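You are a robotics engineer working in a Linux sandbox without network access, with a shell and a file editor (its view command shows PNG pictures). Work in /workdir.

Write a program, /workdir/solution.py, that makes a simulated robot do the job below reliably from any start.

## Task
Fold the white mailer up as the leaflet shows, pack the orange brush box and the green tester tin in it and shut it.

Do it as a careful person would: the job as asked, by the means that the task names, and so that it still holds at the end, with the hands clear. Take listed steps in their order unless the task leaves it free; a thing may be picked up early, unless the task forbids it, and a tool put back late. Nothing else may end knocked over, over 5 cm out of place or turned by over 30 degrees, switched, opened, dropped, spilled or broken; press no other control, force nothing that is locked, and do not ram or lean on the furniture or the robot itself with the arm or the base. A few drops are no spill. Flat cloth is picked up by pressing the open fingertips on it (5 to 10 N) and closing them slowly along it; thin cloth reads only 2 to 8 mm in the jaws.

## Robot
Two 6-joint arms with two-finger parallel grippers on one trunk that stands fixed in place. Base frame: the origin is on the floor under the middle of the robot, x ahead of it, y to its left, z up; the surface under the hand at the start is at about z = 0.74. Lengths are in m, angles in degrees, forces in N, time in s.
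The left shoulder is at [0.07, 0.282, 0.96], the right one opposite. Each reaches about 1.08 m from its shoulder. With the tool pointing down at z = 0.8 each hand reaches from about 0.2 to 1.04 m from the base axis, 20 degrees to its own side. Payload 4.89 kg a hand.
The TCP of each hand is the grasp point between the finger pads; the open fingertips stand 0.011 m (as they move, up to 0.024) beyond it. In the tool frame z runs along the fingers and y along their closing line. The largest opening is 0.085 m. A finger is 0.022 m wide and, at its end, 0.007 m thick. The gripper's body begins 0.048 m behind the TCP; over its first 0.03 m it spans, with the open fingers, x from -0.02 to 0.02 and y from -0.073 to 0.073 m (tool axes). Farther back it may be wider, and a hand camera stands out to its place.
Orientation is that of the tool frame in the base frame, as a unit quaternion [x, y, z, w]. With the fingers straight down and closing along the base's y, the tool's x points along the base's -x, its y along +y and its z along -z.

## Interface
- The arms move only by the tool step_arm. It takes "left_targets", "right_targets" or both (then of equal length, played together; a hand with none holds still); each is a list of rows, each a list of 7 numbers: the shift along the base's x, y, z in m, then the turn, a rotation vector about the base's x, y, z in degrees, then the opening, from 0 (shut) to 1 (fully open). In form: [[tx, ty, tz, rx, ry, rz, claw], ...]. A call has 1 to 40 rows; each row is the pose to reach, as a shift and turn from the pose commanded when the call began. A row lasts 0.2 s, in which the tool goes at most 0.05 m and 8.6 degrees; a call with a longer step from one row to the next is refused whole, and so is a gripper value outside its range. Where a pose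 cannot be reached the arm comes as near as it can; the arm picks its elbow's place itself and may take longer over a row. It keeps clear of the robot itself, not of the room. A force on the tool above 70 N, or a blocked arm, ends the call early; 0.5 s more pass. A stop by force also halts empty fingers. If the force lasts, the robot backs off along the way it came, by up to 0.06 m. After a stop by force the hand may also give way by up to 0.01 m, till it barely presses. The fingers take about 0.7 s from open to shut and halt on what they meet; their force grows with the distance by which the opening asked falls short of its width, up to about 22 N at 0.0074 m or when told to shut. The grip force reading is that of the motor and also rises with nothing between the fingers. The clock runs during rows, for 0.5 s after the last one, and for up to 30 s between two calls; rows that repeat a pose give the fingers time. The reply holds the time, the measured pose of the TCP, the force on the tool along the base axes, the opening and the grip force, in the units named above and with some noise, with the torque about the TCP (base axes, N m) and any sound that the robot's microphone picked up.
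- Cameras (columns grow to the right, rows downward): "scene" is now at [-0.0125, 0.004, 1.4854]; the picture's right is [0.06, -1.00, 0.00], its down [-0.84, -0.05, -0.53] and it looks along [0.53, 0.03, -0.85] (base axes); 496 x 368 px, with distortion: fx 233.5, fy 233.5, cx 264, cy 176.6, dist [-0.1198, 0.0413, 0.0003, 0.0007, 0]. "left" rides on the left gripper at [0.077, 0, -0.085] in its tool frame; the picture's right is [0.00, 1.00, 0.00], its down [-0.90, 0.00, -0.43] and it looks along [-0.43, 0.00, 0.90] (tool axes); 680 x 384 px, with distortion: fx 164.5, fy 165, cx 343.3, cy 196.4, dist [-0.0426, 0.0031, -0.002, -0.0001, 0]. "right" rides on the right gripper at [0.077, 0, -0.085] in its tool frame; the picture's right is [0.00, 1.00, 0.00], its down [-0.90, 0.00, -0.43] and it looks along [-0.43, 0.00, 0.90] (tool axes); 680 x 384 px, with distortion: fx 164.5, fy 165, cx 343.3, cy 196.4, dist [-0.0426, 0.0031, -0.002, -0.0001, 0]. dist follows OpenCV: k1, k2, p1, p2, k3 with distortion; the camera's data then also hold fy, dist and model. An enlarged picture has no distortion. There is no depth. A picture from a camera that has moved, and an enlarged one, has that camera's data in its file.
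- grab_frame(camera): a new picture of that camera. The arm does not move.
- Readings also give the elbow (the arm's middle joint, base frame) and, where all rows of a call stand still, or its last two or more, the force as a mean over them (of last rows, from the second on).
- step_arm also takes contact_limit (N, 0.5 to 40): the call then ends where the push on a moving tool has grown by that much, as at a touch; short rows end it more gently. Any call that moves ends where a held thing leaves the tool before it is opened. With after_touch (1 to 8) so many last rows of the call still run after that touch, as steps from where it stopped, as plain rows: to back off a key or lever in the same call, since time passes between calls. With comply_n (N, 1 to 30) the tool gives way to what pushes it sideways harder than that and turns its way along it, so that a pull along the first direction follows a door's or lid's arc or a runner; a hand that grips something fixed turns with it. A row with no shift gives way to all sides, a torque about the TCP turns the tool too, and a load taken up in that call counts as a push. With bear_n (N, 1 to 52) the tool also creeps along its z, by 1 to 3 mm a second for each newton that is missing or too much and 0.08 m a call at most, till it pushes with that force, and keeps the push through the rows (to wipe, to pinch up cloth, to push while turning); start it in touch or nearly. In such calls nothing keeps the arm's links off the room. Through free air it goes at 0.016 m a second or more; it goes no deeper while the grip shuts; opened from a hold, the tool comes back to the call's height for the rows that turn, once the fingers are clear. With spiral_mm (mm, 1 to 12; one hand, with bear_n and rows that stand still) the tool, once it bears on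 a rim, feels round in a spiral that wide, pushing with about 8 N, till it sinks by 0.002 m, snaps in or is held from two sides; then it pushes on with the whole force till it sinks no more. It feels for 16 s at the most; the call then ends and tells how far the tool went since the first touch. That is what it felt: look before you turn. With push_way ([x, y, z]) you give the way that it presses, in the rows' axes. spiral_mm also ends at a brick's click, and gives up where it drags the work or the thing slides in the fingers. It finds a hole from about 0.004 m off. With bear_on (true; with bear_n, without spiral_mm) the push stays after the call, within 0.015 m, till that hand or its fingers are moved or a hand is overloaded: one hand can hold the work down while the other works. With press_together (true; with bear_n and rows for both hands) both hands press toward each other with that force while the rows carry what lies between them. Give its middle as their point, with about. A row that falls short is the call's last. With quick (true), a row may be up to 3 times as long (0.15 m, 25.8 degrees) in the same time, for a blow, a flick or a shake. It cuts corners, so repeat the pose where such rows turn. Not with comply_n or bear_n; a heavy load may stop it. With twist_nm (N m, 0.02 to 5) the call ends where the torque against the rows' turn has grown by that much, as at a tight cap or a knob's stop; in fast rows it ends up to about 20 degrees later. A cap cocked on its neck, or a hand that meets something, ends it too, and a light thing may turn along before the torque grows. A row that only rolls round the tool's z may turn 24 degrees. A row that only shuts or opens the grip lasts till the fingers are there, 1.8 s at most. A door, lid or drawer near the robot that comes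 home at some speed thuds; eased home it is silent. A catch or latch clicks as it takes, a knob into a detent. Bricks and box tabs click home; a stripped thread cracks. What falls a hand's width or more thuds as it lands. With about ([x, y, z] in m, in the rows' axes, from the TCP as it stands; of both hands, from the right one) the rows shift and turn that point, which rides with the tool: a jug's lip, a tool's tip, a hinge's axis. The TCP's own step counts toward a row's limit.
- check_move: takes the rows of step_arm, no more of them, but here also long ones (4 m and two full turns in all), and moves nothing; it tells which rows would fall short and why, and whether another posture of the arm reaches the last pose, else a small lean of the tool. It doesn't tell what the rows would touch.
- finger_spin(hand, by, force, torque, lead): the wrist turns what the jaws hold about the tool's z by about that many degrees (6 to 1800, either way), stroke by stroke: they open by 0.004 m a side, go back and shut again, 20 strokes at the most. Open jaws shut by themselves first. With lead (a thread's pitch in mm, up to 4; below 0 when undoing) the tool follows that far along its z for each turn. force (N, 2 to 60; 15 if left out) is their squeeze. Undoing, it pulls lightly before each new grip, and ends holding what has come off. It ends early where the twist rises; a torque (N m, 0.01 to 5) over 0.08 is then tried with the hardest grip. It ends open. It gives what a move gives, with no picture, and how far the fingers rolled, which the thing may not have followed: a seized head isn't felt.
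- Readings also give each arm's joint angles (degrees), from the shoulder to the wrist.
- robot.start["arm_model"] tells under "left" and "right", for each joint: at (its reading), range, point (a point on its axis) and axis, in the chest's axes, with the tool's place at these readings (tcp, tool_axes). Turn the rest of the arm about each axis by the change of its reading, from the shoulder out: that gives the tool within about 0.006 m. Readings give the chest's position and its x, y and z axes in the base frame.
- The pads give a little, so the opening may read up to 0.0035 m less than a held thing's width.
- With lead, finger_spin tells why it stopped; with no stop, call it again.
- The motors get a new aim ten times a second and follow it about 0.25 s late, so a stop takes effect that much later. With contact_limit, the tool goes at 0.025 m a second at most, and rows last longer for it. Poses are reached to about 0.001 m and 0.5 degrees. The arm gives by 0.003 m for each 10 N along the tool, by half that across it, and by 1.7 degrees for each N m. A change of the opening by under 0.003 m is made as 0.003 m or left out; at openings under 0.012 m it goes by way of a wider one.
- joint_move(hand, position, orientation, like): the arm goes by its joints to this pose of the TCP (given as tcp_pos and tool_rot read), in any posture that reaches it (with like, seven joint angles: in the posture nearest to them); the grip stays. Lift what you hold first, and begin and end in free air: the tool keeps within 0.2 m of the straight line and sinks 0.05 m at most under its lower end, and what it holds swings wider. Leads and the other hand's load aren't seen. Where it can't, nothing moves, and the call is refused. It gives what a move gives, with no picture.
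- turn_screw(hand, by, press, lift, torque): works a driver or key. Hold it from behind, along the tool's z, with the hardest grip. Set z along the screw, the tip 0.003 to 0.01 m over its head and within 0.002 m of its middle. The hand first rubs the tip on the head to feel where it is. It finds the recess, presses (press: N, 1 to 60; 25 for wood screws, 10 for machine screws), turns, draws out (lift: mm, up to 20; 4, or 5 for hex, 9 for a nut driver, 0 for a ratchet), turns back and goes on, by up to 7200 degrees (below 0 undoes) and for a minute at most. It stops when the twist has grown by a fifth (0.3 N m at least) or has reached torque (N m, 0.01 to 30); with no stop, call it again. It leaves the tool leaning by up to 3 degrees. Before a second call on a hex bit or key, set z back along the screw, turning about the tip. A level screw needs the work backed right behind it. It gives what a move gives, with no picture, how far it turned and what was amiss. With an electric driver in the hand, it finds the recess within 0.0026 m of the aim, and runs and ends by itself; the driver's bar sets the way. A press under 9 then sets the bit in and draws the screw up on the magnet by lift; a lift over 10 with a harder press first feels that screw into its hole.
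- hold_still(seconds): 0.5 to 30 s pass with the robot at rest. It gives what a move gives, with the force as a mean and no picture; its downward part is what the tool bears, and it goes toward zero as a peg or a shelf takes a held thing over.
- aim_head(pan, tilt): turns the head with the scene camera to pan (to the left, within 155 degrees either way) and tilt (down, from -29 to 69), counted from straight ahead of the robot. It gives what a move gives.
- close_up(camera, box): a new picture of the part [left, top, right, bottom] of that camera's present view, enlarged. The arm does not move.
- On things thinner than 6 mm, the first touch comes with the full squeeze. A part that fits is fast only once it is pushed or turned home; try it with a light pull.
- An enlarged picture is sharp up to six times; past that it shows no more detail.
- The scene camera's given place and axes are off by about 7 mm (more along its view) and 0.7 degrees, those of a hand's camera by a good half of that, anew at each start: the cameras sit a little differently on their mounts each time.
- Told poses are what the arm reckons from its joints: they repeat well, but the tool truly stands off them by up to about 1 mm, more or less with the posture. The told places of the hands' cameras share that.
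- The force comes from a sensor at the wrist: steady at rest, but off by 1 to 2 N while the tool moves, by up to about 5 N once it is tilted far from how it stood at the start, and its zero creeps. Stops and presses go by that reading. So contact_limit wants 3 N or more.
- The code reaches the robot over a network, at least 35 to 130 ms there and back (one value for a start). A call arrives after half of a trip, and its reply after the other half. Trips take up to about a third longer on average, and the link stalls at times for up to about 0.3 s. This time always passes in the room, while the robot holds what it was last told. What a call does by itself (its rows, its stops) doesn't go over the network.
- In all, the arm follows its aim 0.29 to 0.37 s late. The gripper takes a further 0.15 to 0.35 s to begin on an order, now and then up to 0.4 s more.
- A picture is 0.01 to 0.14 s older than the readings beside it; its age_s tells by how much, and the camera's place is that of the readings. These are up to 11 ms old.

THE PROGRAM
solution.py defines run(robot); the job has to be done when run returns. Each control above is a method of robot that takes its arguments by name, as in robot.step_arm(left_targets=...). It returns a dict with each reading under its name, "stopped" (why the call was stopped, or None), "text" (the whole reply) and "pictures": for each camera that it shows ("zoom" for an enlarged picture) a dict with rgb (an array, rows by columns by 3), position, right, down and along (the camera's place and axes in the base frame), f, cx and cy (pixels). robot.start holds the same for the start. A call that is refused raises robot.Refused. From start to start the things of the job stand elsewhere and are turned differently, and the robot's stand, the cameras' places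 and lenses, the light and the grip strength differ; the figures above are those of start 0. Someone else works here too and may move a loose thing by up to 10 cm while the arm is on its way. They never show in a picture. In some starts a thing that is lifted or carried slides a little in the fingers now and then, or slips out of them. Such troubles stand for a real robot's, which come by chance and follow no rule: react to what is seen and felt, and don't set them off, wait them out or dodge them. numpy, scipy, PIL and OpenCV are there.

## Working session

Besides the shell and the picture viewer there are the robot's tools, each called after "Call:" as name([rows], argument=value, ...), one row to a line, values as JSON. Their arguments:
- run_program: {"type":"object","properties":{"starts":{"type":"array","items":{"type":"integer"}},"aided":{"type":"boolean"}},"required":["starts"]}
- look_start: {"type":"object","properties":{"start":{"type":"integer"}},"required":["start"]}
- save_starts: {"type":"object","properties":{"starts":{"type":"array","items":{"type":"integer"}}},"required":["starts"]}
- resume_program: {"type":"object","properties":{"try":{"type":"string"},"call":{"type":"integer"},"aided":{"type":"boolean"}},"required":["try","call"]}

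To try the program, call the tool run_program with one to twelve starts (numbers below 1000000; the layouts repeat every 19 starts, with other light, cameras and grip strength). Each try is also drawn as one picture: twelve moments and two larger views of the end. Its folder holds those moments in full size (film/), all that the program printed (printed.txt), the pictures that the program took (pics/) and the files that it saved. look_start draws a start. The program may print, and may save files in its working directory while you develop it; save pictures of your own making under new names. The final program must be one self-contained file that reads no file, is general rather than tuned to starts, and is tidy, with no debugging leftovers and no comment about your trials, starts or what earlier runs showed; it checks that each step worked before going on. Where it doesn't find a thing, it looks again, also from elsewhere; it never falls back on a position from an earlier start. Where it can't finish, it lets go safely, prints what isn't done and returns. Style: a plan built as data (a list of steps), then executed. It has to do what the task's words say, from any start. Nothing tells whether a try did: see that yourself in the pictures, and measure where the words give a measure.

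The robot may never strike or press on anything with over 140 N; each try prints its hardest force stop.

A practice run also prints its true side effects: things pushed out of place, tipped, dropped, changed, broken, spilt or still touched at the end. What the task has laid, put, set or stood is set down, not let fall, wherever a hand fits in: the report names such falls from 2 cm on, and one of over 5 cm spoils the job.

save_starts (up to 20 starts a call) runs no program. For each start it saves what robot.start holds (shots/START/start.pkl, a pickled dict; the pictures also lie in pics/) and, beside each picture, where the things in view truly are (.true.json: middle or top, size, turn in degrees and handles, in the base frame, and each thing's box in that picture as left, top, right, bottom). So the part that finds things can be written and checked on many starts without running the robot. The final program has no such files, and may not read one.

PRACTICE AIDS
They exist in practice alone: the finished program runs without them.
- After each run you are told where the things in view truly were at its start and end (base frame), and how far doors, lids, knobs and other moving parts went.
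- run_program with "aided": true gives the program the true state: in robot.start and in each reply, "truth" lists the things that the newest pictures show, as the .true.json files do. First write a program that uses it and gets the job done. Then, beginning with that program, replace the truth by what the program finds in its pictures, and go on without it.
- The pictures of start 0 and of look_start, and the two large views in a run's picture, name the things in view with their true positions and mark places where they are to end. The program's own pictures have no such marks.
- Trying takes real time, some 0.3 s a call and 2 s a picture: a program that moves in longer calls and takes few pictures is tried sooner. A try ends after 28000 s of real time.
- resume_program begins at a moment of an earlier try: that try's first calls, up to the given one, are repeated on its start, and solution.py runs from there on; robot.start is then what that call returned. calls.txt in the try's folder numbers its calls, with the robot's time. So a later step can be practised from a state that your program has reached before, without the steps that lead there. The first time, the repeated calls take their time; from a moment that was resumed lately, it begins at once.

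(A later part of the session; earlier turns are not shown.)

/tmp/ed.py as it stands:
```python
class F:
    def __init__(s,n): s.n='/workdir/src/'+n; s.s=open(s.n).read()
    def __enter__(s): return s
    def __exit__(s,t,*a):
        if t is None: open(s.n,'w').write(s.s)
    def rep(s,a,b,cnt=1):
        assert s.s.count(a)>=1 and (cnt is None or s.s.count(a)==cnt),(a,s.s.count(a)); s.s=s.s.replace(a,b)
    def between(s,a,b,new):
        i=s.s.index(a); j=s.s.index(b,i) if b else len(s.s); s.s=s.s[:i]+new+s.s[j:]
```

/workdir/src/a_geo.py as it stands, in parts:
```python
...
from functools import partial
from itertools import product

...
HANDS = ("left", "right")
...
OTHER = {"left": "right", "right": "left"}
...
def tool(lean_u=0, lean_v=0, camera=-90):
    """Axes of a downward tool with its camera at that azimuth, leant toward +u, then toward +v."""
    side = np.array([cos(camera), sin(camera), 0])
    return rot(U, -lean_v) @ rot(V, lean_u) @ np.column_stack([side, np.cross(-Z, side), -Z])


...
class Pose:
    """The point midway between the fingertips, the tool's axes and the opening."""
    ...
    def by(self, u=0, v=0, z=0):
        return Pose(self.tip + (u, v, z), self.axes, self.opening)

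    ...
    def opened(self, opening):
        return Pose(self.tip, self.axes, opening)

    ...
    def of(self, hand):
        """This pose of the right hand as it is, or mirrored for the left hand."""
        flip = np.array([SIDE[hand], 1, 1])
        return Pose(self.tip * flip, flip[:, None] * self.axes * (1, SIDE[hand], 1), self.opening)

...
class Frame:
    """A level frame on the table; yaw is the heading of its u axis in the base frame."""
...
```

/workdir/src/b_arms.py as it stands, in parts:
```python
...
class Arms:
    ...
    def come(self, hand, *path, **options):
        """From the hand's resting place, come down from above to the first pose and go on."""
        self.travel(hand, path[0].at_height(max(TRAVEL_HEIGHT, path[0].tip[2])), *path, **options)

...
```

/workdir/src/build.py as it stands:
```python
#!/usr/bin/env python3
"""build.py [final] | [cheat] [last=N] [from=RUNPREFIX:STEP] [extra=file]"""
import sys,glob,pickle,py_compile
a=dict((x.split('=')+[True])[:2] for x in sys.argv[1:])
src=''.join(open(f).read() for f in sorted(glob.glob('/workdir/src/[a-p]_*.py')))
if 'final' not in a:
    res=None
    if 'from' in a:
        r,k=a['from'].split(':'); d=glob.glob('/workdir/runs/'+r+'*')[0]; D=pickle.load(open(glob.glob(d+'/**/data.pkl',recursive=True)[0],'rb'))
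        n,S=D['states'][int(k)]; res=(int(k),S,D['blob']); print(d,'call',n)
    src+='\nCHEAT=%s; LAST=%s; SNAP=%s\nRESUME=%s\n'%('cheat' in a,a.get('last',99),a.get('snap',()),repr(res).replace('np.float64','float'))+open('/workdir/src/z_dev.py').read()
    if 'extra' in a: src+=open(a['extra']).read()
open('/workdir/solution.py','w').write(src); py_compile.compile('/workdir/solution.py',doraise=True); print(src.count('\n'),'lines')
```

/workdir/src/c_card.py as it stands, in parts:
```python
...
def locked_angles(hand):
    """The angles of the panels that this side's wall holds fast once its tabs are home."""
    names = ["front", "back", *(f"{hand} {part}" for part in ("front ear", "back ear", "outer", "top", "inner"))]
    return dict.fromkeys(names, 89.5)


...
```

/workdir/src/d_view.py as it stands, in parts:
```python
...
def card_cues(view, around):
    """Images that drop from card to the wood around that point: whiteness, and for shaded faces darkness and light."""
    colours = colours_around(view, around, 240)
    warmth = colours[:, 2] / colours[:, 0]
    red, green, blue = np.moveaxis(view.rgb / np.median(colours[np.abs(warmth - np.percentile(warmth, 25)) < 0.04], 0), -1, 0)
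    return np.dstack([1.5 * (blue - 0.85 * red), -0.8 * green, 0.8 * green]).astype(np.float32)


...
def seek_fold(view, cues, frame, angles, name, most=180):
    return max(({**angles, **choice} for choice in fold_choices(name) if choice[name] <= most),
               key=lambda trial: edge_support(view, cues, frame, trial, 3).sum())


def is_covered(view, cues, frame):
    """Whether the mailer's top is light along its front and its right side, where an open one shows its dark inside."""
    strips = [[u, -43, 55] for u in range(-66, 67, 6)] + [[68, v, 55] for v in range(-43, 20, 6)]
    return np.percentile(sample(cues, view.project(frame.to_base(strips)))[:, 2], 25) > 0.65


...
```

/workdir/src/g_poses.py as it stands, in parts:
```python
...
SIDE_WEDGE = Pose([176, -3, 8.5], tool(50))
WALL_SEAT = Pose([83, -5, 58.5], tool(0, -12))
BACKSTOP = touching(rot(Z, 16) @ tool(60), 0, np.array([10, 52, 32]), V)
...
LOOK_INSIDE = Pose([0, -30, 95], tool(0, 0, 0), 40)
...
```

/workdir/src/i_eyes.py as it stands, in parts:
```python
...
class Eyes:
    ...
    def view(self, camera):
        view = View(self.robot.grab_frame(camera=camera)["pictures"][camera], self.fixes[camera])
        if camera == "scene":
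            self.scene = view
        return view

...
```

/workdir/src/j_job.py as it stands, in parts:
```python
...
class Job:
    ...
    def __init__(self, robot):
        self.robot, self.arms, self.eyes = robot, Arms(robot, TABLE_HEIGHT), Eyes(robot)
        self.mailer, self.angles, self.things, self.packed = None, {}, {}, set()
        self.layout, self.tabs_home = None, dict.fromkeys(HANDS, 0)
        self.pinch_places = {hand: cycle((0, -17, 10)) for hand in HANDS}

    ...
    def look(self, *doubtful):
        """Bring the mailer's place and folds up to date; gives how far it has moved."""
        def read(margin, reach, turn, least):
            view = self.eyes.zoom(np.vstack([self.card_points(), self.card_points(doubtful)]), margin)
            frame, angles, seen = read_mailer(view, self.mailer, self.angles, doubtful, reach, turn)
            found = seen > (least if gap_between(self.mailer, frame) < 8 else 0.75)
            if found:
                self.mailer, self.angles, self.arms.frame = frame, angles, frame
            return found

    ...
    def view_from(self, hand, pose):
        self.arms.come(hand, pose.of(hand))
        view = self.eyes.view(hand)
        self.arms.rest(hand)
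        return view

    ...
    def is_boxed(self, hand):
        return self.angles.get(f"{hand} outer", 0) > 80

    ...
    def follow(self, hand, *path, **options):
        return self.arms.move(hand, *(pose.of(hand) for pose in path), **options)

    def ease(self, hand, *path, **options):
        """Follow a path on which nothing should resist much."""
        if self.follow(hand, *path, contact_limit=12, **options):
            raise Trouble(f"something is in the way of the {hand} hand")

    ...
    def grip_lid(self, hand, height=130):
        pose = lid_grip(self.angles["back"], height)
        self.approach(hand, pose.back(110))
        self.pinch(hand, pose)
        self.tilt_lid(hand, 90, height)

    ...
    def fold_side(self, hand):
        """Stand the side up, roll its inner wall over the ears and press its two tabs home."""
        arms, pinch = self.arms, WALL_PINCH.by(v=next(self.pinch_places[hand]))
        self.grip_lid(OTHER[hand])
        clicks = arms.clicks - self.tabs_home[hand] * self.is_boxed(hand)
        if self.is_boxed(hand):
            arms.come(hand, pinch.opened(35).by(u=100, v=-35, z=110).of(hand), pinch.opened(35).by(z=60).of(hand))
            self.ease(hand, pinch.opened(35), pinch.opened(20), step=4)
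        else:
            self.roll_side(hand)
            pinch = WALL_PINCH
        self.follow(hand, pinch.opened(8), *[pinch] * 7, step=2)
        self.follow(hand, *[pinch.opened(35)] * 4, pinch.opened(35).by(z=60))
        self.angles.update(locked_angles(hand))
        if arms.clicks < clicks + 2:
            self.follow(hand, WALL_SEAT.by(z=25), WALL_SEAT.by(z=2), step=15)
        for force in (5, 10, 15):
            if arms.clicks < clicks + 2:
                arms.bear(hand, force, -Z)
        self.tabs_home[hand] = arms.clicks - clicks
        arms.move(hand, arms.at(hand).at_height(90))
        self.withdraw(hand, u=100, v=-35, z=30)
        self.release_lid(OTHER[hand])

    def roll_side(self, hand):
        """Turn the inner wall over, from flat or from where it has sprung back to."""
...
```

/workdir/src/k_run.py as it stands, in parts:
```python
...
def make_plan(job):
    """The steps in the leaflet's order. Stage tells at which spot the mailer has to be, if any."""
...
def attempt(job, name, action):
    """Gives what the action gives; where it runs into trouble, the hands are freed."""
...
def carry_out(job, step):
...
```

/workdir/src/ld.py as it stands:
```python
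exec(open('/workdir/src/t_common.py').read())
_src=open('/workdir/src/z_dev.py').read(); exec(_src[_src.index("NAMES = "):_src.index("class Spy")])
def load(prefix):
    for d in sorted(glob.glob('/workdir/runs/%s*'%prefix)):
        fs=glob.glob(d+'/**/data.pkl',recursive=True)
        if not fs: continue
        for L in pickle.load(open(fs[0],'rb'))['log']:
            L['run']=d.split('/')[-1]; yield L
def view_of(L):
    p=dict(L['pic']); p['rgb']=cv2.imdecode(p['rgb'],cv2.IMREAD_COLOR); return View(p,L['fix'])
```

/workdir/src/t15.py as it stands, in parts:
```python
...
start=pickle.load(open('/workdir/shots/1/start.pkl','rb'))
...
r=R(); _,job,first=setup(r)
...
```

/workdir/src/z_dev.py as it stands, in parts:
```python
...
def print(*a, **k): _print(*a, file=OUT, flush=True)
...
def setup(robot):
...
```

```bash
cd /workdir/src; cat > /tmp/e1.py <<'E'
exec(open('/tmp/ed.py').read())
with F('j_job.py') as f:
    f.between('        arms, pinch = self.arms, WALL_PINCH.by(v=next','        self.follow(hand, pinch.opened(8)','''        arms, pinch, clicks = self.arms, WALL_PINCH, self.arms.clicks
        self.grip_lid(OTHER[hand])
        if self.is_boxed(hand):
            pinch, clicks = pinch.by(v=next(self.second_pinches)), clicks - self.tabs_home[hand]
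            arms.come(hand, pinch.opened(35).by(u=100, v=-35, z=110).of(hand), pinch.opened(35).by(z=75).of(hand))
            self.ease(hand, pinch.opened(35), pinch.opened(20), step=4)
        else:
            self.roll_side(hand)
''')
    f.rep("self.pinch_places = {hand: cycle((0, -17, 10)) for hand in HANDS}","self.second_pinches = cycle((-17, 10, 0))")
with F('g_poses.py') as f:
    f.rep("WALL_SEAT =","WALL_PINCH = Pose([83.4, -3, 10.8], tool(0, -10))\nWALL_SEAT =")
with F('a_geo.py') as f:
    f.rep("import product","import cycle, product")
E
python3 /tmp/e1.py; python3 t15.py 2>&1 | tail -5
cat > x3.py <<'E'

def run(robot):
    spy, job, _ = setup(robot); plan = make_plan(job); job.angles.update(locked_angles('left'))
    if spy.r.start['time'] > 600: job.angles.update(locked_angles('right')); job.tabs_home['right'] = 2
    print('first check', plan[6].done(), job.angles)
    spy.tag = 'retry'; spy.number = 6
    print('retry', carry_out(job, plan[6]), job.tabs_home); job.look(); job.eyes.view('left'); job.view_from('right', LOOK_INSIDE); print(spy.known)
E
./build.py from=063_start63:7 extra=x3.py
```

```text
  File "/workdir/src/t15.py", line 34, in <module>
    job.prepare(st.stage); st.act(); print(st.name,st.done(),r.n,round(r.t))
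                                                   ~~~~~~~^^
  File "<string>", line 1422, in is_shut
TypeError: <lambda>() takes 5 positional arguments but 6 were given
/workdir/runs/063_start63 call 232
2029 lines
```

```bash
cd /workdir/src; sed -i 's/seek_fold=lambda \([a-z,]*\):/seek_fold=lambda \1,*z:/' t15.py; grep -n seek_fold t15.py; python3 t15.py 2>&1 | tail -10
```

```text
30:seek_fold=lambda view,white,frame,angles,name,*z:angles
fold in the right ears True 116 342
fold the left side wall over the ears False 142 401
fold the right side wall over the ears False 168 460
pack the brush box False 189 513
pack the tester tin True 204 548
fold the flap True 216 584
fold in the left wing True 228 623
fold in the right wing True 240 663
tuck the lid in True 256 713
press the lid shut True 262 738
```

Call:
resume_program(try="063_start63", call=232, aided=true)

```text
start 63: the program ran to its end; ended at 618 s after 28 calls; force stops 0; side effects: none; picture: runs/064_start63/film.png
truly, at the start (base frame, m): white mailer middle [0.351, 0.038, 0.741], turned -86.0 degrees; orange brush box middle [0.438, -0.25, 0.748], turned 80.0 degrees; white mailer inside top [0.355, 0.038, 0.742], turned -86.0 degrees; green tester tin middle [0.539, 0.246, 0.748], turned -96.0 degrees; mailer leaflet middle [0.747, -0.08, 0.873], turned -106.0 degrees; white mailer right lid wing middle [0.519, -0.05, 0.741], turned to 0.0 degrees (shut 90.0, open 0.0); white mailer right back ear middle [0.437, -0.064, 0.741], turned to 0.0 degrees (shut 90.0, open 0.0); white mailer right inner wall middle [0.362, -0.133, 0.741], turned to 0.0 degrees (shut 90.0, open 0.0); white mailer right wall top middle [0.36, -0.104, 0.741], turned to 0.0 degrees (shut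 90.0, open 0.0); white mailer lid middle [0.511, 0.047, 0.741], turned to -0.0 degrees (shut 90.0, open 0.0); white mailer right outer wall middle [0.358, -0.075, 0.741], turned to -0.0 degrees (shut 90.0, open 0.0); white mailer left lid wing middle [0.506, 0.145, 0.741], turned to 0.0 degrees (shut 90.0, open 0.0); white mailer tuck flap middle [0.587, 0.052, 0.741], turned to -0.0 degrees (shut 90.0, open 0.0); white mailer back wall middle [0.432, 0.043, 0.741], turned to -0.0 degrees (shut 90.0, open 0.0); white mailer left back ear middle [0.423, 0.149, 0.741], turned to 0.0 degrees (shut 90.0, open 0.0); grey outer cup middle [0.525, -0.435, 0.772], turned -90.0 degrees
truly, at the end (base frame, m): white mailer middle [0.468, 0.007, 0.741], turned -85.0 degrees; orange brush box middle [0.351, -0.296, 0.748], turned -10.0 degrees; white mailer inside top [0.472, 0.007, 0.742], turned -85.0 degrees; green tester tin middle [0.539, 0.246, 0.748], turned -96.0 degrees; white cup liner middle [0.435, -0.43, 0.769], turned -90.0 degrees; grey outer cup middle [0.525, -0.435, 0.772], turned -90.0 degrees; green strainer middle [0.345, -0.435, 0.751], turned -90.0 degrees; yellow cup lid middle [0.355, -0.51, 0.758], turned -90.0 degrees; needle spring middle [0.35, -0.585, 0.758], turned -90.0 degrees; black cup collar middle [0.575, -0.53, 0.748], turned 90.0 degrees; paint needle middle [0.35, -0.635, 0.775], turned -90.0 degrees; parts block middle [0.35, -0.64, 0.748], turned -90.0 degrees; white mailer left lid wing middle [0.512, 0.109, 0.849], turned to 1.2 degrees (shut 90.0, open 0.0); white mailer right inner wall middle [0.484, -0.163, 0.743], turned to 0.8 degrees (shut 90.0, open 0.0); white mailer right lid wing middle [0.531, -0.085, 0.849], turned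 to 0.1 degrees (shut 90.0, open 0.0); white mailer right wall top middle [0.482, -0.135, 0.742], turned to 1.0 degrees (shut 90.0, open 0.0)
truly, parts that move: white mailer right lid wing turns from 90 (shut) to 0 (open) degrees: 0 at the start, -0.2 to 4.1 on the way, 0.1 at the end; white mailer right back ear turns from 90 (shut) to 0 (open) degrees: 0 at the start, -4.2 to 145 on the way, 84.9 at the end; white mailer right inner wall turns from 90 (shut) to 0 (open) degrees: 0 at the start, 0 to 1.3 on the way, 0.8 at the end; white mailer right wall top turns from 90 (shut) to 0 (open) degrees: 0 at the start, -0.5 to 1.5 on the way, 1 at the end; white mailer lid turns from 90 (shut) to 0 (open) degrees: -0 at the start, -0.1 to 13.2 on the way, 1.4 at the end; white mailer right outer wall turns from 90 (shut) to 0 (open) degrees: -0 at the start, -0.1 to 3.8 on the way, 0.6 at the end; white mailer left lid wing turns from 90 (shut) to 0 (open) degrees: 0 at the start, 0 to 1.4 on the way, 1.2 at the end; white mailer tuck flap turns from 90 (shut) to 0 (open) degrees: -0 at the start, -0 to 1.3 on the way, 0.2 at the end
```

```bash
cd /workdir/runs/064_start63; cat log.txt; cat trace.txt | cut -c1-110
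```

```text
  look2 [-0.6 -0.1  0.6] moved 0  | Louter 90/None
first check False {'front': np.float64(87.74969624806792), 'left front ear': np.float64(89.5), 'right front ear': np.float64(88.02679739968947), 'back': np.float64(90.28642397196936), 'left back ear': np.float64(89.5), 'right back ear': np.float64(83.87643218403576), 'left outer': np.float64(89.78386252179406), 'left top': 75, 'left inner': 75}
  find4 orang find [ 0.5  3.7  0.  -0.5]
  !16 heard: click, click
  look23 [-0.5 -0.3  0.6] moved 1  | Louter 90/None
retry True {'left': 2, 'right': 0}
{'left wing': 1.2, 'right inner': 0.8, 'right wing': 0.1, 'right top': 1.0, 'flap': 0.2, 'lid': 1.4, 'right back ear': 84.9, 'right front ear': 88.7, 'right outer': 0.7, 'back': 89.0, 'front': 87.1, 'left top': 88.6, 'left front ear': 89.4, 'left inner': 90.7, 'left outer': 89.5, 'left back ear': 89.5}
6 567 r 14 [133.7  53.2 207.1] 44.5 F [ 0.8 -0.3 -2.2] o [-0.  -0.3 -0.2]  come:256 travel:224
8 570 r 8 [ 55.   52.4 130.5] 44.5 F [ 0.4 -0.2 -2.7] o [ 0.1 -1.   0. ]  grip_lid:1598 pinch:1579
9 572 r 5 [ 54.7  52.7 130.1] 2.0 F [ 1.2 -0.3 -2.9] o [ 0.5 -1.   0. ]  pinch:1580 grasp:233
10 572 r 1 [ 54.9  53.9 130.5] 2.0 F [ 0.5 -0.9 -3.4] o [ 0.1 -0.9 -0.3]  grip_lid:1599 tilt_lid:1602
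11 576 l 16 [-83.9 -20.8  85.6] 35.5 F [ 0.9 -0.5  0.7] o [ 0.5 -0.9 -3.1]  come:256 travel:224
12 582 l 20 [-83.4 -19.4  10.9] 19.5 F [ 1.4 -0.5  0.2] o [ 0.8 -0.7 -3.3]  fold_side:1729 ease:1570
13 584 l 8 [-83.4 -19.4  10.7] 6.2 F [ 0.9 -0.6  0.4] o [ 1.3 -0.6 -2.8]  fold_side:1732
14 587 l 6 [-83.6 -19.3  71.4] 35.1 F [ 1.1 -0.4 -0.9] o [ 0.6 -0.6 -2.7]  fold_side:1733
15 588 l 4 [-83.   -4.5  61.5] 0.0 F [ 0.9 -0.5  0.6] o [ 0.4 -0.6 -2.5]  fold_side:1736
16 590 l 8 [-82.5  -4.1  57.4] 0.0 F [ 1.  -0.5  4.9] o [ 1.  -0.4 -2.4]  fold_side:1739 bear:249
17 592 l 2 [-82.9  -4.6  88.1] 0.0 F [ 0.8 -0.7 -0.9] o [ 0.5 -0.7 -2.3]  fold_side:1741
18 594 l 8 [-183.1  -39.9  117.4] 0.0 F [ 1.5 -0.2 -0.1] o [ 1.  -0.6 -2. ]  fold_side:1742 withdraw:1556
19 596 l 9 [-416.9   -8.6  233.2] 85.0 F [ 1.  -0.6 -0.2] o [ 2.  -1.3 -1.2]  rest:262 travel:224
20 598 r 4 [ 54.8  53.3 130.4] 44.1 F [ 0.7 -0.6 -3.1] o [ 1.4 -0.9 -0.8]  spy_release:1988 release:244
21 600 r 8 [132.5  53.2 207.8] 44.1 F [ 0.7 -0.4 -3. ] o [ 0.9 -0.9 -0.7]  fold_side:1743 release_lid:1606
22 604 r 14 [419.7 -89.9 235.4] 84.6 F [-0.7 -0.4  0.5] o [ 0.4 -0.6  0.1]  rest:262 travel:224
26 614 r 20 [  0.2 -29.5  94.5] 39.8 F [-0.5 -0.9  1.1] o [ 0.9 -0.4 -0.3]  come:256 travel:224
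28 618 r 16 [419.5 -91.1 235.4] 85.0 F [-0.7 -0.5  0.5] o [ 0.7 -1.3 -0.5]  rest:262 travel:224
```

```bash
cd /workdir/src; ./build.py from=063_start63:8 extra=x3.py
```

```text
/workdir/runs/063_start63 call 260
2029 lines
```

Call:
resume_program(try="063_start63", call=260, aided=true)

```text
start 63: the program ran to its end; ended at 694 s after 30 calls; force stops 0; side effects: none; picture: runs/065_start63/film.png
truly, at the start (base frame, m): white mailer middle [0.351, 0.038, 0.741], turned -86.0 degrees; orange brush box middle [0.438, -0.25, 0.748], turned 80.0 degrees; white mailer inside top [0.355, 0.038, 0.742], turned -86.0 degrees; green tester tin middle [0.539, 0.246, 0.748], turned -96.0 degrees; mailer leaflet middle [0.747, -0.08, 0.873], turned -106.0 degrees; white mailer right lid wing middle [0.519, -0.05, 0.741], turned to 0.0 degrees (shut 90.0, open 0.0); white mailer right back ear middle [0.437, -0.064, 0.741], turned to 0.0 degrees (shut 90.0, open 0.0); white mailer right inner wall middle [0.362, -0.133, 0.741], turned to 0.0 degrees (shut 90.0, open 0.0); white mailer right wall top middle [0.36, -0.104, 0.741], turned to 0.0 degrees (shut 90.0, open 0.0); white mailer lid middle [0.511, 0.047, 0.741], turned to -0.0 degrees (shut 90.0, open 0.0); white mailer right outer wall middle [0.358, -0.075, 0.741], turned to -0.0 degrees (shut 90.0, open 0.0); white mailer left lid wing middle [0.506, 0.145, 0.741], turned to 0.0 degrees (shut 90.0, open 0.0); white mailer tuck flap middle [0.587, 0.052, 0.741], turned to -0.0 degrees (shut 90.0, open 0.0); white mailer back wall middle [0.432, 0.043, 0.741], turned to -0.0 degrees (shut 90.0, open 0.0); white mailer left back ear middle [0.423, 0.149, 0.741], turned to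 0.0 degrees (shut 90.0, open 0.0); grey outer cup middle [0.525, -0.435, 0.772], turned -90.0 degrees
truly, at the end (base frame, m): white mailer middle [0.466, 0.006, 0.741], turned -84.0 degrees; orange brush box middle [0.351, -0.296, 0.748], turned -10.0 degrees; white mailer inside top [0.47, 0.007, 0.742], turned -84.0 degrees; green tester tin middle [0.539, 0.246, 0.748], turned -96.0 degrees; white cup liner middle [0.435, -0.43, 0.769], turned -90.0 degrees; grey outer cup middle [0.525, -0.435, 0.772], turned -90.0 degrees; green strainer middle [0.345, -0.435, 0.751], turned -90.0 degrees; yellow cup lid middle [0.355, -0.51, 0.758], turned -90.0 degrees; needle spring middle [0.35, -0.585, 0.758], turned -90.0 degrees; black cup collar middle [0.575, -0.53, 0.748], turned 90.0 degrees; paint needle middle [0.35, -0.635, 0.775], turned -90.0 degrees; parts block middle [0.35, -0.64, 0.748], turned -90.0 degrees; white mailer left lid wing middle [0.509, 0.109, 0.849], turned to 0.0 degrees (shut 90.0, open 0.0); white mailer right lid wing middle [0.53, -0.085, 0.849], turned to 0.1 degrees (shut 90.0, open 0.0); white mailer left wall top middle [0.457, 0.09, 0.795], turned to 88.3 degrees (shut 90.0, open 0.0); white mailer left outer wall middle [0.457, 0.092, 0.768], turned to 89.5 degrees (shut 90.0, open 0.0)
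truly, parts that move: white mailer right lid wing turns from 90 (shut) to 0 (open) degrees: 0 at the start, 0 to 0.3 on the way, 0.1 at the end; white mailer right back ear turns from 90 (shut) to 0 (open) degrees: 0 at the start, 0 to 90 on the way, 89.5 at the end; white mailer right inner wall turns from 90 (shut) to 0 (open) degrees: 0 at the start, 0 to 106 on the way, 90.6 at the end; white mailer right wall top turns from 90 (shut) to 0 (open) degrees: 0 at the start, 0 to 103.1 on the way, 88.7 at the end; white mailer lid turns from 90 (shut) to 0 (open) degrees: -0 at the start, -0.1 to 2.2 on the way, 0.8 at the end; white mailer right outer wall turns from 90 (shut) to 0 (open) degrees: -0 at the start, -0 to 90.4 on the way, 89.5 at the end; white mailer left lid wing turns from 90 (shut) to 0 (open) degrees: 0 at the start, 0 to 1.2 on the way, 0 at the end; white mailer tuck flap turns from 90 (shut) to 0 (open) degrees: -0 at the start, -0 to 0.3 on the way, 0.2 at the end
```

```bash
cd /workdir/runs/065_start63; cat log.txt; cat trace.txt | cut -c1-110
```

```text
  look2 [-1.  -0.1  0. ] moved 1  | Louter 52/None
first check False {'front': 89.5, 'left front ear': np.float64(89.5), 'right front ear': 89.5, 'back': 89.5, 'left back ear': np.float64(89.5), 'right back ear': 89.5, 'left outer': np.float64(52.20850032271061), 'left top': 55, 'left inner': 55, 'right outer': 89.5, 'right top': 89.5, 'right inner': 89.5}
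  find4 orang find [ 0.5  3.7  0.  -0.5]
  !18 heard: click, click
  look25 [-1.4  0.2  0.2] moved 2 Ltop 55/88 | Louter 90/89.5
retry True {'left': 2, 'right': 2}
{'left wing': 0.0, 'left top': 88.3, 'left inner': 90.9, 'right wing': 0.1, 'flap': 0.2, 'lid': 0.8, 'right top': 88.7, 'right back ear': 89.5, 'right outer': 89.5, 'right inner': 90.6, 'right front ear': 89.5, 'back': 89.3, 'front': 89.3, 'left outer': 89.5, 'left front ear': 89.5}
6 636 r 14 [132.6  55.5 207.4] 44.5 F [ 0.3 -0.8 -2.3] o [ 0.5 -0.7 -0.3]  come:256 travel:224
8 639 r 8 [ 54.9  55.1 130.1] 44.5 F [ 1.2 -0.2 -2.9] o [ 0.5 -0.4 -0.6]  grip_lid:1598 pinch:1579
9 641 r 5 [ 55.3  54.4 129.9] 2.0 F [ 1.  -0.4 -3.1] o [ 0.5 -0.7 -0.2]  pinch:1580 grasp:233
10 642 r 1 [ 55.2  53.4 129.9] 2.0 F [ 0.4 -1.2 -2.9] o [ 0.7 -0.4 -0.2]  grip_lid:1599 tilt_lid:1602
11 645 l 15 [-118.2   -0.8   89.1] 43.7 F [1.9 0.7 0.3] o [ 0.6 -1.1 -2.6]  come:256 travel:224
12 650 l 20 [-68.7  -1.4  49.7] 43.7 F [ 0.1  0.3 -0.7] o [ 1.1 -1.1 -2.3]  fold_side:1731 roll_side:1752
13 654 l 19 [-76.6  -2.5  14.8] 21.8 F [ 1.3 -0.8 -0.5] o [ 0.7 -0.8 -3.1]  fold_side:1731 roll_side:1753
14 656 l 3 [-79.9  -2.9  13. ] 13.7 F [ 0.6 -0.8  2.2] o [ 1.3 -0.4 -2.9]  fold_side:1731 roll_side:1754
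15 658 l 9 [-83.4  -2.7  12.6] 6.2 F [ 1.2 -1.6  5.1] o [ 1.2 -0.3 -2.9]  fold_side:1732
16 661 l 6 [-83.4  -2.4  71.5] 35.1 F [ 1.4 -0.6 -1. ] o [ 0.7 -0.5 -2.9]  fold_side:1733
17 662 l 3 [-82.9  -5.1  60.7] 0.0 F [ 1.2 -0.1  0.2] o [ 0.7 -0.9 -2.5]  fold_side:1736
18 665 l 8 [-82.5  -4.7  57.6] 0.0 F [ 0.8 -1.1  5. ] o [ 0.9 -1.2 -2.7]  fold_side:1739 bear:249
19 666 l 2 [-83.8  -4.5  87.5] 0.0 F [ 1.8 -0.3 -1.1] o [ 0.8 -0.5 -2.7]  fold_side:1741
20 668 l 8 [-183.3  -40.   117.8] 0.0 F [ 1.8 -0.7  0. ] o [ 0.9 -0.5 -2.8]  fold_side:1742 withdraw:1556
21 670 l 9 [-416.7   -3.6  233.8] 85.0 F [ 0.2 -1.2 -0.2] o [ 0.7 -0.5 -2.7]  rest:262 travel:224
22 672 r 4 [ 55.4  53.9 130.3] 44.1 F [ 1.2 -0.5 -3.1] o [ 0.7 -0.2 -0.2]  spy_release:1988 release:244
23 674 r 8 [133.2  53.5 207.9] 44.1 F [ 0.5 -0.4 -3. ] o [ 0.8  0.  -0.4]  fold_side:1743 release_lid:1606
24 678 r 14 [419.9 -90.3 234.6] 84.6 F [-0.2 -0.1  0.8] o [ 0.9 -0.2 -0.1]  rest:262 travel:224
28 690 r 20 [ -0.6 -30.2  95.4] 39.8 F [-0.3 -0.8  1. ] o [ 0.4 -0.8 -0.2]  come:256 travel:224
30 694 r 17 [419.  -91.2 235. ] 85.0 F [-0.6 -0.4  0.6] o [ 0.3 -1.1  0.1]  rest:262 travel:224
```

```bash
cd /workdir/src; cat > t34.py <<'E'
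exec(open('ld.py').read())
import sys
for pre in sys.argv[1:]:
  for L in load(pre):
    if 'is_shut' in L['who'] and L['camera']=='right':
        v=view_of(L); F=Frame(*L['mailer']); w=card_cues(v,F.origin); A=L['angles']; T=L['known'].get('lid')
        c=is_covered(v,w,F); B=seek_fold(v,w,F,A,'lid',90 if c else 66)
        print(L['run'][9:],T,c,B['lid'],B['flap'],end=' | ')
E
python3 t34.py 063; echo; cat e_things.py f_table.py i_eyes.py
```

```text
59 87.3 True 90 90.0 | 59 90.1 True 90 90.0 | 60 88.8 True 90 90.0 | 60 90.9 True 87 92.1 | 62 88.2 True 90 90.0 | 62 91.0 True 90 90.0 | 63 14.0 False 18 62 | 63 17.5 False 21 62 | 63 41.9 False 45 62 | 63 42.1 False 45 62 | 66 89.0 True 90 90.0 | 66 91.1 True 90 90.0 | 68 87.3 True 90 90.0 | 68 90.3 True 90 90.0 | 71 88.5 True 90 90.0 | 71 90.9 True 87 92.1 | 72 88.7 True 87 92.1 | 72 90.8 True 87 92.1 | 74 88.4 True 90 90.0 | 74 91.2 True 87 92.1 | 75 86.9 True 87 92.1 | 75 90.4 True 87 92.1 | 

# ---------------------------------------------------------------- the two things to pack

def wood_colour(view, around):
    colours = colours_around(view, around, 150)
    warm = colours[colours[:, 2] < 0.78 * colours[:, 0]]
    return np.median(warm, 0) if len(warm) > 20 else np.array([1, 0.78, 0.55]) * np.median(colours[:, 0])


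def disc(radius, cell, half):
    steps = cell * np.arange(-half, half + 1)
    return np.clip((radius - np.hypot(steps[:, None], steps)) / cell + 0.5, 0, 1)


def spread_over(image, mask):
    return cv2.filter2D(image.astype(np.float32), -1, (mask / mask.sum()).astype(np.float32))


class Tin:
    """A low green cylinder with a white label on top."""

    name, length, width, height, label = "green tester tin", 54, 54, 17, 24.3
    outline = 27 * np.array([[cos(a), sin(a), 0] for a in range(0, 360, 30)])

    def tint(self, view, around):
        return view.rgb[..., 2] / (1.6 * wood_colour(view, around)[2])

    @staticmethod
    def greenness(colours, wood):
        red, green, blue = np.moveaxis(colours + 4, -1, 0)
        return np.clip((green / red * wood[0] / wood[1] - 1.15) / 0.15, 0, 1) * np.clip((green / blue - 1.1) / 0.15, 0, 1)

    def colour_share(self, view, frame):
        """How much of the side that faces the eye is green."""
        outward = self.outline / 27
        side = frame.origin + self.outline[outward[:, :2] @ unit((view.eye - frame.origin)[:2]) > 0.3]
        pixels = view.project(side[:, None] + np.linspace(2, self.height, 6)[:, None] * Z)
        return self.greenness(sample(view.rgb, pixels), wood_colour(view, frame.origin)).max(1).mean()

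    def match(self, view, top):
        """How well each cell fits as the middle of its top, and its yaw there."""
        around = top.points.mean((0, 1))
        green = self.greenness(top.draw(view, view.rgb)[0], wood_colour(view, around))
        white, shown = top.draw(view, self.tint(view, around))
        within = partial(disc, cell=top.cell, half=17)
        contrast = spread_over(white, within(22)) - 0.75 * spread_over(white, within(28) - within(24.5))
        return 2 * contrast * np.clip(spread_over(green, within(33)) / 0.1, 0, 1) * shown, np.full(white.shape, -90.0)

    def edges(self, frame, eye):
        outward = np.array([[cos(a), sin(a), 0] for a in range(0, 360, 8)])
        return Edges(frame.origin + self.label * outward + self.height * Z, np.cross(Z, outward), outward)


class BrushBox:
    """A long orange carton with white print."""

    name, length, width, height = "orange brush box", 115, 34, 16
    corners = [(-57.5, -17), (57.5, -17), (57.5, 17), (-57.5, 17)]
    outline = np.array([[u, v, 0] for u in np.linspace(-57.5, 57.5, 7) for v in (-17, 17)])
    rim, outward = sample_outline(corners, 5)

    def tint(self, view, around):
        """How orange the picture is, with the print filled in."""
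        red, green, _ = wood_colour(view, around)
        orange = (3.5 * (view.rgb[..., 0] / red - view.rgb[..., 1] / green)).astype(np.float32)
        size = 2 * math.ceil(9 * view.scale(around)) + 1
        return cv2.morphologyEx(np.clip(1.8 * cv2.GaussianBlur(orange, (0, 0), 0.7), 0, 1), cv2.MORPH_CLOSE,
                                cv2.getStructuringElement(cv2.MORPH_ELLIPSE, (size, size)))

    def colour_share(self, view, frame):
        """How much of its top is a purer orange than the wood."""
        top = frame.to_base([[u, v, self.height] for u in range(-54, 55, 4) for v in range(-14, 15, 4)])
        red, _, blue = (sample(view.rgb, view.project(top)) / wood_colour(view, frame.origin)).T
        return np.mean(blue < 0.8 * red)

    def match(self, view, top):
        """How well each cell fits as the middle of its top, and its yaw there."""
        orange, shown = top.draw(view, self.tint(view, top.points.mean((0, 1))))
        orange = orange * shown
        x, y = np.meshgrid(*[top.cell * np.arange(-40, 41)] * 2, indexing="ij")
        yaws, scores = np.arange(-180, 0, 6.0), []
        for yaw in yaws:
            along, across = np.abs(x * cos(yaw) + y * sin(yaw)), np.abs(y * cos(yaw) - x * sin(yaw))
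            ends = (along > 61) & (along < 76) & (across < 17)
            sides = (along < 55) & (across > 19) & (across < 32)
            scores.append(spread_over(orange, (along < 56) & (across < 16))
                          - 0.7 * spread_over(orange, ends) - 0.7 * spread_over(orange, sides))
        return np.max(scores, 0), yaws[np.argmax(scores, 0)]

    def edges(self, frame, eye):
        """Its silhouette: the foot of the sides that face the eye, the top rim of the others."""
        points, outward = frame.to_base(self.rim), self.outward @ frame.axes.T
        points[:, 2] += self.height * (((eye - points) * outward).sum(-1) < 0)
        return Edges(points, np.cross(Z, outward), outward)


TIN, BRUSH = Tin(), BrushBox()


def fit_thing(view, tint, thing, frame):
    """Refines the thing's frame on its edges; also gives the share of them that is seen."""
    def unpack(values):
        return Frame(*values[:3], frame.origin[2])

    values = prior = np.array([*frame.place, 0])
    for span in (10, 8, 4, 2.5):
        edges = thing.edges(unpack(values), view.eye)
        found, normals, drop = trace_edges(view, tint, edges, span)
        weight = np.clip(drop / EDGE_DROP - 1, 0, 1) / (0.15 * span * view.scale(edges.points))

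        def misfit(trial):
            points = thing.edges(unpack(trial), view.eye).points
            return weight * (((view.project(points) - found) * normals).sum(-1) + trial[-1])

        values = settle(values, prior, np.array([10, 10, 10, 0.5]), misfit)
    return unpack(values), np.mean(drop > 1.5 * EDGE_DROP)


def find_thing(view, thing, around, reach):
    """The thing's frame, if the view shows it within reach of that point on the table; else None."""
    top = TopView(around + thing.height * Z, reach + 80, 2)
    scores, yaws = thing.match(view, top)
    scores = scores * (np.linalg.norm((top.points - around)[..., :2], axis=-1) < reach)
    peaks = np.argwhere((scores == ndimage.maximum_filter(scores, 21)) & (scores > 0.15))
    best, best_merit = None, 0.26
    for row, column in sorted(peaks, key=lambda peak: -scores[tuple(peak)])[:3]:
        start = Frame(*top.points[row, column, :2], yaws[row, column], around[2])
        frame, seen = fit_thing(view, thing.tint(view, start.origin), thing, start)
        if seen > 0.55 and seen * scores[row, column] > best_merit and thing.colour_share(view, frame) > 0.05:
            best, best_merit = frame, seen * scores[row, column]
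    return best


# ---------------------------------------------------------------- room on the table

FLAT_RIM = RIM_POINTS[RIM_CUT][::2]


def signed_distance(mask, cell):
    """Distance from the masked cells; below 0 inside them."""
    return cell * (ndimage.distance_transform_edt(~mask) - ndimage.distance_transform_edt(mask))


class Table:
    """A map of the table top around the flat blank: how far each cell is from things and edges."""

    def __init__(self, view, blank, things):
        self.top = top = TopView(np.array([520, -40, blank.origin[2]]), 560, 4)
        colours, shown = top.draw(view, view.rgb)
        ours = panel_at(blank.from_base(top.points)) >= 0
        for thing, frame in things.items():
            foot = frame.to_base(thing.outline)
            lid = view.eye + (foot - view.eye) * (1 + 1.3 * thing.height / (view.eye[2] - frame.origin[2]))
            ours |= self.hull(np.vstack([foot, lid]))
        beside = signed_distance(ours, top.cell)
        logs = cv2.GaussianBlur(np.log(colours + 6), (0, 0), 0.8)
        wood = self.bare_wood(logs, shown, beside)
        self.on_table, self.walls = self.bounds(logs, wood, shown & (beside > 14), blank.origin)
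        blocked = ndimage.binary_erosion(self.on_table, iterations=3, border_value=1) & ~wood & (beside > 14)
        pieces, count = ndimage.label(ndimage.binary_opening(blocked, np.ones((5, 5))))
        sizes = ndimage.sum_labels(blocked, pieces, np.arange(count + 1))
        self.to_things = signed_distance((pieces > 0) & (sizes[pieces] > 60), top.cell)
        self.to_edge = -signed_distance(self.on_table, top.cell)

    def hull(self, points):
        mask = np.zeros(self.top.points.shape[:2], np.uint8)
        cv2.fillConvexPoly(mask, cv2.convexHull(np.round(self.top.cells(points)[:, ::-1]).astype(np.int32)), 1)
        return mask > 0

    def room(self, shapes):
        """How far each cell is from these convex shapes."""
        return signed_distance(np.any([self.hull(shape) for shape in shapes], 0), self.top.cell)

    @staticmethod
    def bare_wood(logs, shown, beside):
        """The cells that look like the wood by the blank and join it without a sharp edge between."""
        tones = np.dstack([logs[..., 1], logs[..., 0] - logs[..., 1], logs[..., 2] - logs[..., 1]])
        ring = (beside > 12) & (beside < 36) & shown
        off = tones - np.median(tones[ring], 0)
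        steep = np.linalg.norm([np.gradient(logs[..., i], axis=axis) for i in range(3) for axis in (0, 1)], axis=0)
        alike = (off[..., 0] > -0.7) & (off[..., 0] < 0.4) & (np.abs(off[..., 1]) < 0.1) & (np.abs(off[..., 2]) < 0.13)
        smooth = alike & shown & (steep < max(0.06, 3 * np.median(steep[ring])))
        pieces, count = ndimage.label(ndimage.binary_opening(smooth, np.ones((4, 4))))
        votes = np.bincount(pieces[ring & (np.abs(off[..., 0]) < 0.12)], minlength=count + 1)
        return ndimage.binary_dilation((pieces > 0) & (votes[pieces] > 0.02 * ring.sum()))

    def bounds(self, logs, wood, usable, middle):
        """The cells within the table's left and near edges, and the planes beyond which a wall may stand."""
        top = self.top
        out, along = np.arange(60, 520, 4.0), np.arange(-420, 420, 4.0)

        def edge_lengths(heading):
            normal, side = rot(Z, heading).T[:2]
            line = middle + out[:, None, None] * normal + along[:, None] * side
            inner, outer = (sample(logs, top.cells(line + shift * normal)[..., ::-1]) for shift in (-7, 7))
            step = np.clip((np.linalg.norm(inner - outer, axis=-1) - 0.1) / 0.15, 0, 1)
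            step = step * top.read(wood, line - 16 * normal) * top.read(usable, line + 7 * normal)
            return 4 * ndimage.grey_opening(ndimage.uniform_filter1d(step, 3), (1, 32)).sum(1)

        lengths = {heading: edge_lengths(heading) for heading in range(65, 245)}
        square = max(range(65, 155), key=lambda left: lengths[left].max() ** 2 + lengths[left + 90].max() ** 2)
        offsets = top.points - middle
        within = np.ones(wood.shape, bool)
        for heading in (square, square + 90):
            if lengths[heading].max() > 120:
                first = np.argmax(lengths[heading] > 0.6 * lengths[heading].max())
                within &= offsets @ rot(Z, heading)[:, 0] < out[first + lengths[heading][first:first + 5].argmax()]
        normals = [rot(Z, heading)[:, 0] for heading in (square - 90, square - 180) if abs(heading) < 65]
        return within, [(normal, np.percentile(top.points[wood & within] @ normal, 99.7)) for normal in normals]

    def clearance(self, points):
        """Room between points and whatever stands on the table; tall things lean back like the leaflet."""
        things = self.top.read(self.to_things, points) + 0.45 * (points[..., 2] - self.top.corner[2])
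        return np.min([things, *(depth - points @ normal for normal, depth in self.walls)], 0)

    def support(self, points):
        return self.top.read(self.to_edge, points)



# ---------------------------------------------------------------- looking

TABLE_HEIGHT = 740


class Eyes:
    """Takes pictures, corrected for how each camera sits on its mount."""

    def __init__(self, robot):
        self.robot, self.scene = robot, None
        self.fixes = {camera: np.zeros(6) for camera in ("scene", *HANDS)}

    def view(self, camera):
        view = View(self.robot.grab_frame(camera=camera)["pictures"][camera], self.fixes[camera])
        if camera == "scene":
            self.scene = view
        return view

    def aim(self, pan, tilt):
        self.robot.aim_head(pan=pan, tilt=tilt)
        return self.view("scene")

    def zoom(self, points, margin):
        """The part of the head's view that shows these points, with that margin around them."""
        size = np.array(self.scene.rgb.shape[1::-1])
        pixels = np.clip(self.scene.project(points), 0, size)
        half = np.ptp(pixels, axis=0) / 2 + margin * self.scene.scale(points.mean(0))
        half = size * min(0.5, (half / size).max())
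        middle = np.clip((pixels.min(0) + pixels.max(0)) / 2, half, size - half)
        box = [int(round(edge)) for edge in (*(middle - half), *(middle + half))]
        return View(self.robot.close_up(camera="scene", box=box)["pictures"]["zoom"], self.fixes["scene"])
```

```bash
cd /workdir/src; cat > x4.py <<'E'

def run(robot):
    global flap_tuck
    spy, job, _ = setup(robot); plan = make_plan(job); good = flap_tuck
    flap_tuck = lambda lid, flap: good(lid, min(flap, 66))
    job.look(); attempt(job, 'bad tuck', job.tuck_lid); flap_tuck = good
    print('check', attempt(job, 'check', plan[13].done), spy.known)
    for n in (13, 14): print(n, carry_out(job, plan[n]), spy.known)
E
./build.py from=063_start62:13 extra=x4.py
```

```text
/workdir/runs/063_start62 call 362
2030 lines
```

Call:
resume_program(try="063_start62", call=362, aided=true)

```text
start 62: the program ran to its end; ended at 1069 s after 54 calls; force stops 0; side effects: none; picture: runs/066_start62/film.png
truly, at the start (base frame, m): white mailer middle [0.412, 0.083, 0.741], turned -127.0 degrees; orange brush box middle [0.573, -0.201, 0.748], turned -8.0 degrees; white mailer inside top [0.415, 0.081, 0.742], turned -127.0 degrees; green tester tin middle [0.535, 0.271, 0.75], turned 158.0 degrees; white mailer right lid wing middle [0.482, -0.092, 0.741], turned to 0.0 degrees (shut 90.0, open 0.0); white mailer tuck flap middle [0.6, -0.06, 0.741], turned to -0.0 degrees (shut 90.0, open 0.0); white mailer lid middle [0.54, -0.014, 0.741], turned to -0.0 degrees (shut 90.0, open 0.0); white mailer right back ear middle [0.411, -0.05, 0.741], turned to 0.0 degrees (shut 90.0, open 0.0); white mailer back wall middle [0.476, 0.034, 0.741], turned to -0.0 degrees (shut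 90.0, open 0.0); white mailer left lid wing middle [0.6, 0.063, 0.741], turned to 0.0 degrees (shut 90.0, open 0.0); white mailer left inner wall middle [0.516, 0.219, 0.741], turned to -0.0 degrees (shut 90.0, open 0.0); grey outer cup middle [0.525, -0.385, 0.772], turned -90.0 degrees; white mailer right outer wall middle [0.344, -0.007, 0.741], turned to -0.0 degrees (shut 90.0, open 0.0); white mailer right wall top middle [0.326, -0.03, 0.741], turned to 0.0 degrees (shut 90.0, open 0.0); mailer leaflet middle [0.79, 0.069, 0.873], turned -86.0 degrees; white mailer left wall top middle [0.498, 0.196, 0.741], turned to -0.0 degrees (shut 90.0, open 0.0)
truly, at the end (base frame, m): white mailer middle [0.446, 0.088, 0.741], turned -92.0 degrees; orange brush box middle [0.418, 0.089, 0.75], turned 89.0 degrees; white mailer inside top [0.45, 0.088, 0.742], turned -92.0 degrees; green tester tin middle [0.469, 0.087, 0.75], turned 67.0 degrees; white cup liner middle [0.435, -0.38, 0.769], turned -90.0 degrees; yellow cup lid middle [0.355, -0.46, 0.758], turned -90.0 degrees; grey outer cup middle [0.525, -0.385, 0.772], turned -90.0 degrees; green strainer middle [0.345, -0.385, 0.751], turned -90.0 degrees; needle spring middle [0.35, -0.535, 0.758], turned -90.0 degrees; paint needle middle [0.35, -0.585, 0.775], turned -90.0 degrees; black cup collar middle [0.575, -0.48, 0.748], turned 90.0 degrees; parts block middle [0.35, -0.59, 0.748], turned -90.0 degrees; white mailer left wall top middle [0.449, 0.172, 0.795], turned to 88.5 degrees (shut 90.0, open 0.0); white mailer left outer wall middle [0.449, 0.174, 0.768], turned to 89.5 degrees (shut 90.0, open 0.0); white mailer left front ear middle [0.418, 0.173, 0.767], turned to 89.5 degrees (shut 90.0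, open 0.0); white mailer left lid wing middle [0.447, 0.166, 0.773], turned to 91.0 degrees (shut 90.0, open 0.0)
truly, parts that move: white mailer right lid wing turns from 90 (shut) to 0 (open) degrees: 0 at the start, -0.1 to 153.9 on the way, 90.5 at the end; white mailer tuck flap turns from 90 (shut) to 0 (open) degrees: -0 at the start, -0 to 124.7 on the way, 89.1 at the end; white mailer lid turns from 90 (shut) to 0 (open) degrees: -0 at the start, -4.7 to 90.4 on the way, 90.4 at the end; white mailer right back ear turns from 90 (shut) to 0 (open) degrees: 0 at the start, -1.3 to 145.6 on the way, 89.5 at the end; white mailer back wall turns from 90 (shut) to 0 (open) degrees: -0 at the start, -0 to 96.1 on the way, 91.2 at the end; white mailer left lid wing turns from 90 (shut) to 0 (open) degrees: 0 at the start, 0 to 154.6 on the way, 91 at the end; white mailer left inner wall turns from 90 (shut) to 0 (open) degrees: -0 at the start, -0 to 105.5 on the way, 90.8 at the end; white mailer right outer wall turns from 90 (shut) to 0 (open) degrees: -0 at the start, -0 to 90.4 on the way, 89.5 at the end
```

```bash
cd /workdir/runs/066_start62; cat log.txt | cut -c1-420; grep -E "tuck|press|let_go" trace.txt | cut -c1-110
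```

```text
  look19 [-0.4 -0.8  0.5] moved 3  | lid 8/None
  shut 3 105 / 0.5 52.0
check False {'left wing': 91.0, 'left top': 88.5, 'left outer': 89.5, 'left front ear': 89.5, 'left back ear': 89.5, 'left inner': 90.8, 'lid': 0.5, 'back': 89.5, 'flap': 52.0, 'front': 89.5, 'right wing': 90.5, 'right top': 88.9, 'right back ear': 89.5, 'right outer': 89.5, 'right inner': 90.3, 'right front ear': 89.5}
  look25 [-0.2 -0.4  0.2] moved 0 flap 135/52 | 
  look40 [-0.2 -0.5  0.7] moved 3  | lid 99/None
  shut 90 90.0 / 89.4 90.2
13 True {'left wing': 91.0, 'left top': 88.5, 'left outer': 89.5, 'left front ear': 89.5, 'left back ear': 89.5, 'left inner': 90.8, 'lid': 89.4, 'back': 91.2, 'flap': 90.2, 'front': 89.2, 'right wing': 90.5, 'right top': 88.9, 'right back ear': 89.5, 'right outer': 89.5, 'right inner': 90.3, 'right front ear': 89.5}
  look46 [-0.2 -0.6  0.3] moved 0 lid 103/89 | 
  look51 [-0.3 -0.4  0.7] moved 0  | lid 99/None
  shut 90 90.0 / 90.4 89.1
14 True {'left wing': 91.0, 'left top': 88.5, 'left outer': 89.5, 'left front ear': 89.5, 'left back ear': 89.5, 'left inner': 90.8, 'lid': 90.4, 'back': 91.2, 'flap': 89.1, 'front': 89.2, 'right wing': 90.5, 'right top': 88.9, 'right back ear': 89.5, 'right outer': 89.5, 'right inner': 90.3, 'right front ear': 89.5}
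5 913 l 7 [-9.6 79.  31.8] 0.0 F [-1.8 -3.6 -0.5] o [0.1 0.1 0.5]  tuck_lid:1795
6 914 l 3 [-9.6 64.1 31.4] 0.0 F [-2.3 -3.3 -0.3] o [-0.   0.1  0.5]  tuck_lid:1796
8 928 r 40 [ -0.2 -39.3 102.6] 47.1 F [ 0.2 -0.1  0.2] o [-2.  -3.3 -0.4]  tuck_lid:1802 ease:1570
9 930 r 3 [ -0.4 -42.8  92.7] 47.1 F [0.5 0.2 0.9] o [-2.1 -3.4 -0.2]  tuck_lid:1802 ease:1570
10 932 r 6 [  0.8 -47.6  79. ] 47.1 F [0.2 0.1 0. ] o [-2.  -3.6 -0.3]  tuck_lid:1803 ease:1570
11 937 r 18 [  0.1 -34.4  72.9] 69.2 F [ 0.6 -0.3 -0.3] o [-2.  -3.5 -0.1]  tuck_lid:1804 ease:1570
12 940 r 10 [  0.1 -37.4  56.2] 69.2 F [0.1 0.2 0.6] o [-2.3 -3.4 -0.3]  tuck_lid:1805 ease:1570
14 948 r 3 [  0.5 -37.7  95.7] 69.2 F [ 0.9 -0.1 -0.5] o [-2.4 -3.2 -0.3]  tuck_lid:1807 withdraw:1556
16 953 l 1 [-9.5 84.2 31.3] 0.0 F [-1.6 -4.1 -0.7] o [ 0.4  0.6 -0.2]  tuck_lid:1808
17 955 l 9 [-130.2   94.3   91.5] 0.0 F [-1.7 -3.7 -0.7] o [ 0.3  0.8 -0.1]  tuck_lid:1809 withdraw:1556
26 978 l 7 [-9.6 79.4 32. ] 0.0 F [-2.3 -3.6 -0.6] o [ 0.5  0.  -0.1]  tuck_lid:1795
27 980 l 3 [-10.3  65.   31.5] 0.0 F [-1.7 -3.3 -0.7] o [0.3 0.  0.1]  tuck_lid:1796
29 994 r 40 [  0.2 -20.1 104.4] 48.1 F [0.7 0.1 2.4] o [-2.  -3.8 -0.5]  tuck_lid:1802 ease:1570
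30 996 r 8 [  0.6 -21.7  78.4] 48.1 F [ 0.9 -2.2  3.3] o [-1.9 -3.5 -0.5]  tuck_lid:1802 ease:1570
31 998 r 6 [  0.5 -23.8  67.7] 48.1 F [0.7 0.2 0.7] o [-1.9 -3.3 -0.4]  tuck_lid:1803 ease:1570
32 1001 r 10 [  0.4 -33.7  72.5] 68.4 F [-0.   1.2  2.4] o [-1.7 -3.8 -0.4]  tuck_lid:1804 ease:1570
33 1004 r 10 [  0.4 -36.7  55.4] 68.4 F [ 1.1 -0.1  2.6] o [-2.  -3.9 -0.6]  tuck_lid:1805 ease:1570
35 1012 r 3 [  0.6 -37.2  94.5] 68.4 F [ 0.2 -0.8  0. ] o [-1.7 -3.8 -0.5]  tuck_lid:1807 withdraw:1556
37 1017 l 1 [-9.4 84.  31.9] 0.0 F [-1.8 -4.4 -0.8] o [ 0.6 -0.1  0.3]  tuck_lid:1808
38 1019 l 9 [-130.    94.4   92. ] 0.0 F [-1.9 -4.2 -0.9] o [0.3 0.1 0.4]  tuck_lid:1809 withdraw:1556
47 1045 r 15 [  0.2 -29.8  54.1] 60.4 F [ 0.4  0.3 -0.4] o [ 0.3 -0.3 -0.5]  press_lid:1814
49 1053 r 3 [  0.1 -29.8  94.4] 60.4 F [-0.   0.2 -0.2] o [ 0.1 -0.3 -0.5]  press_lid:1816 withdraw:1556
```

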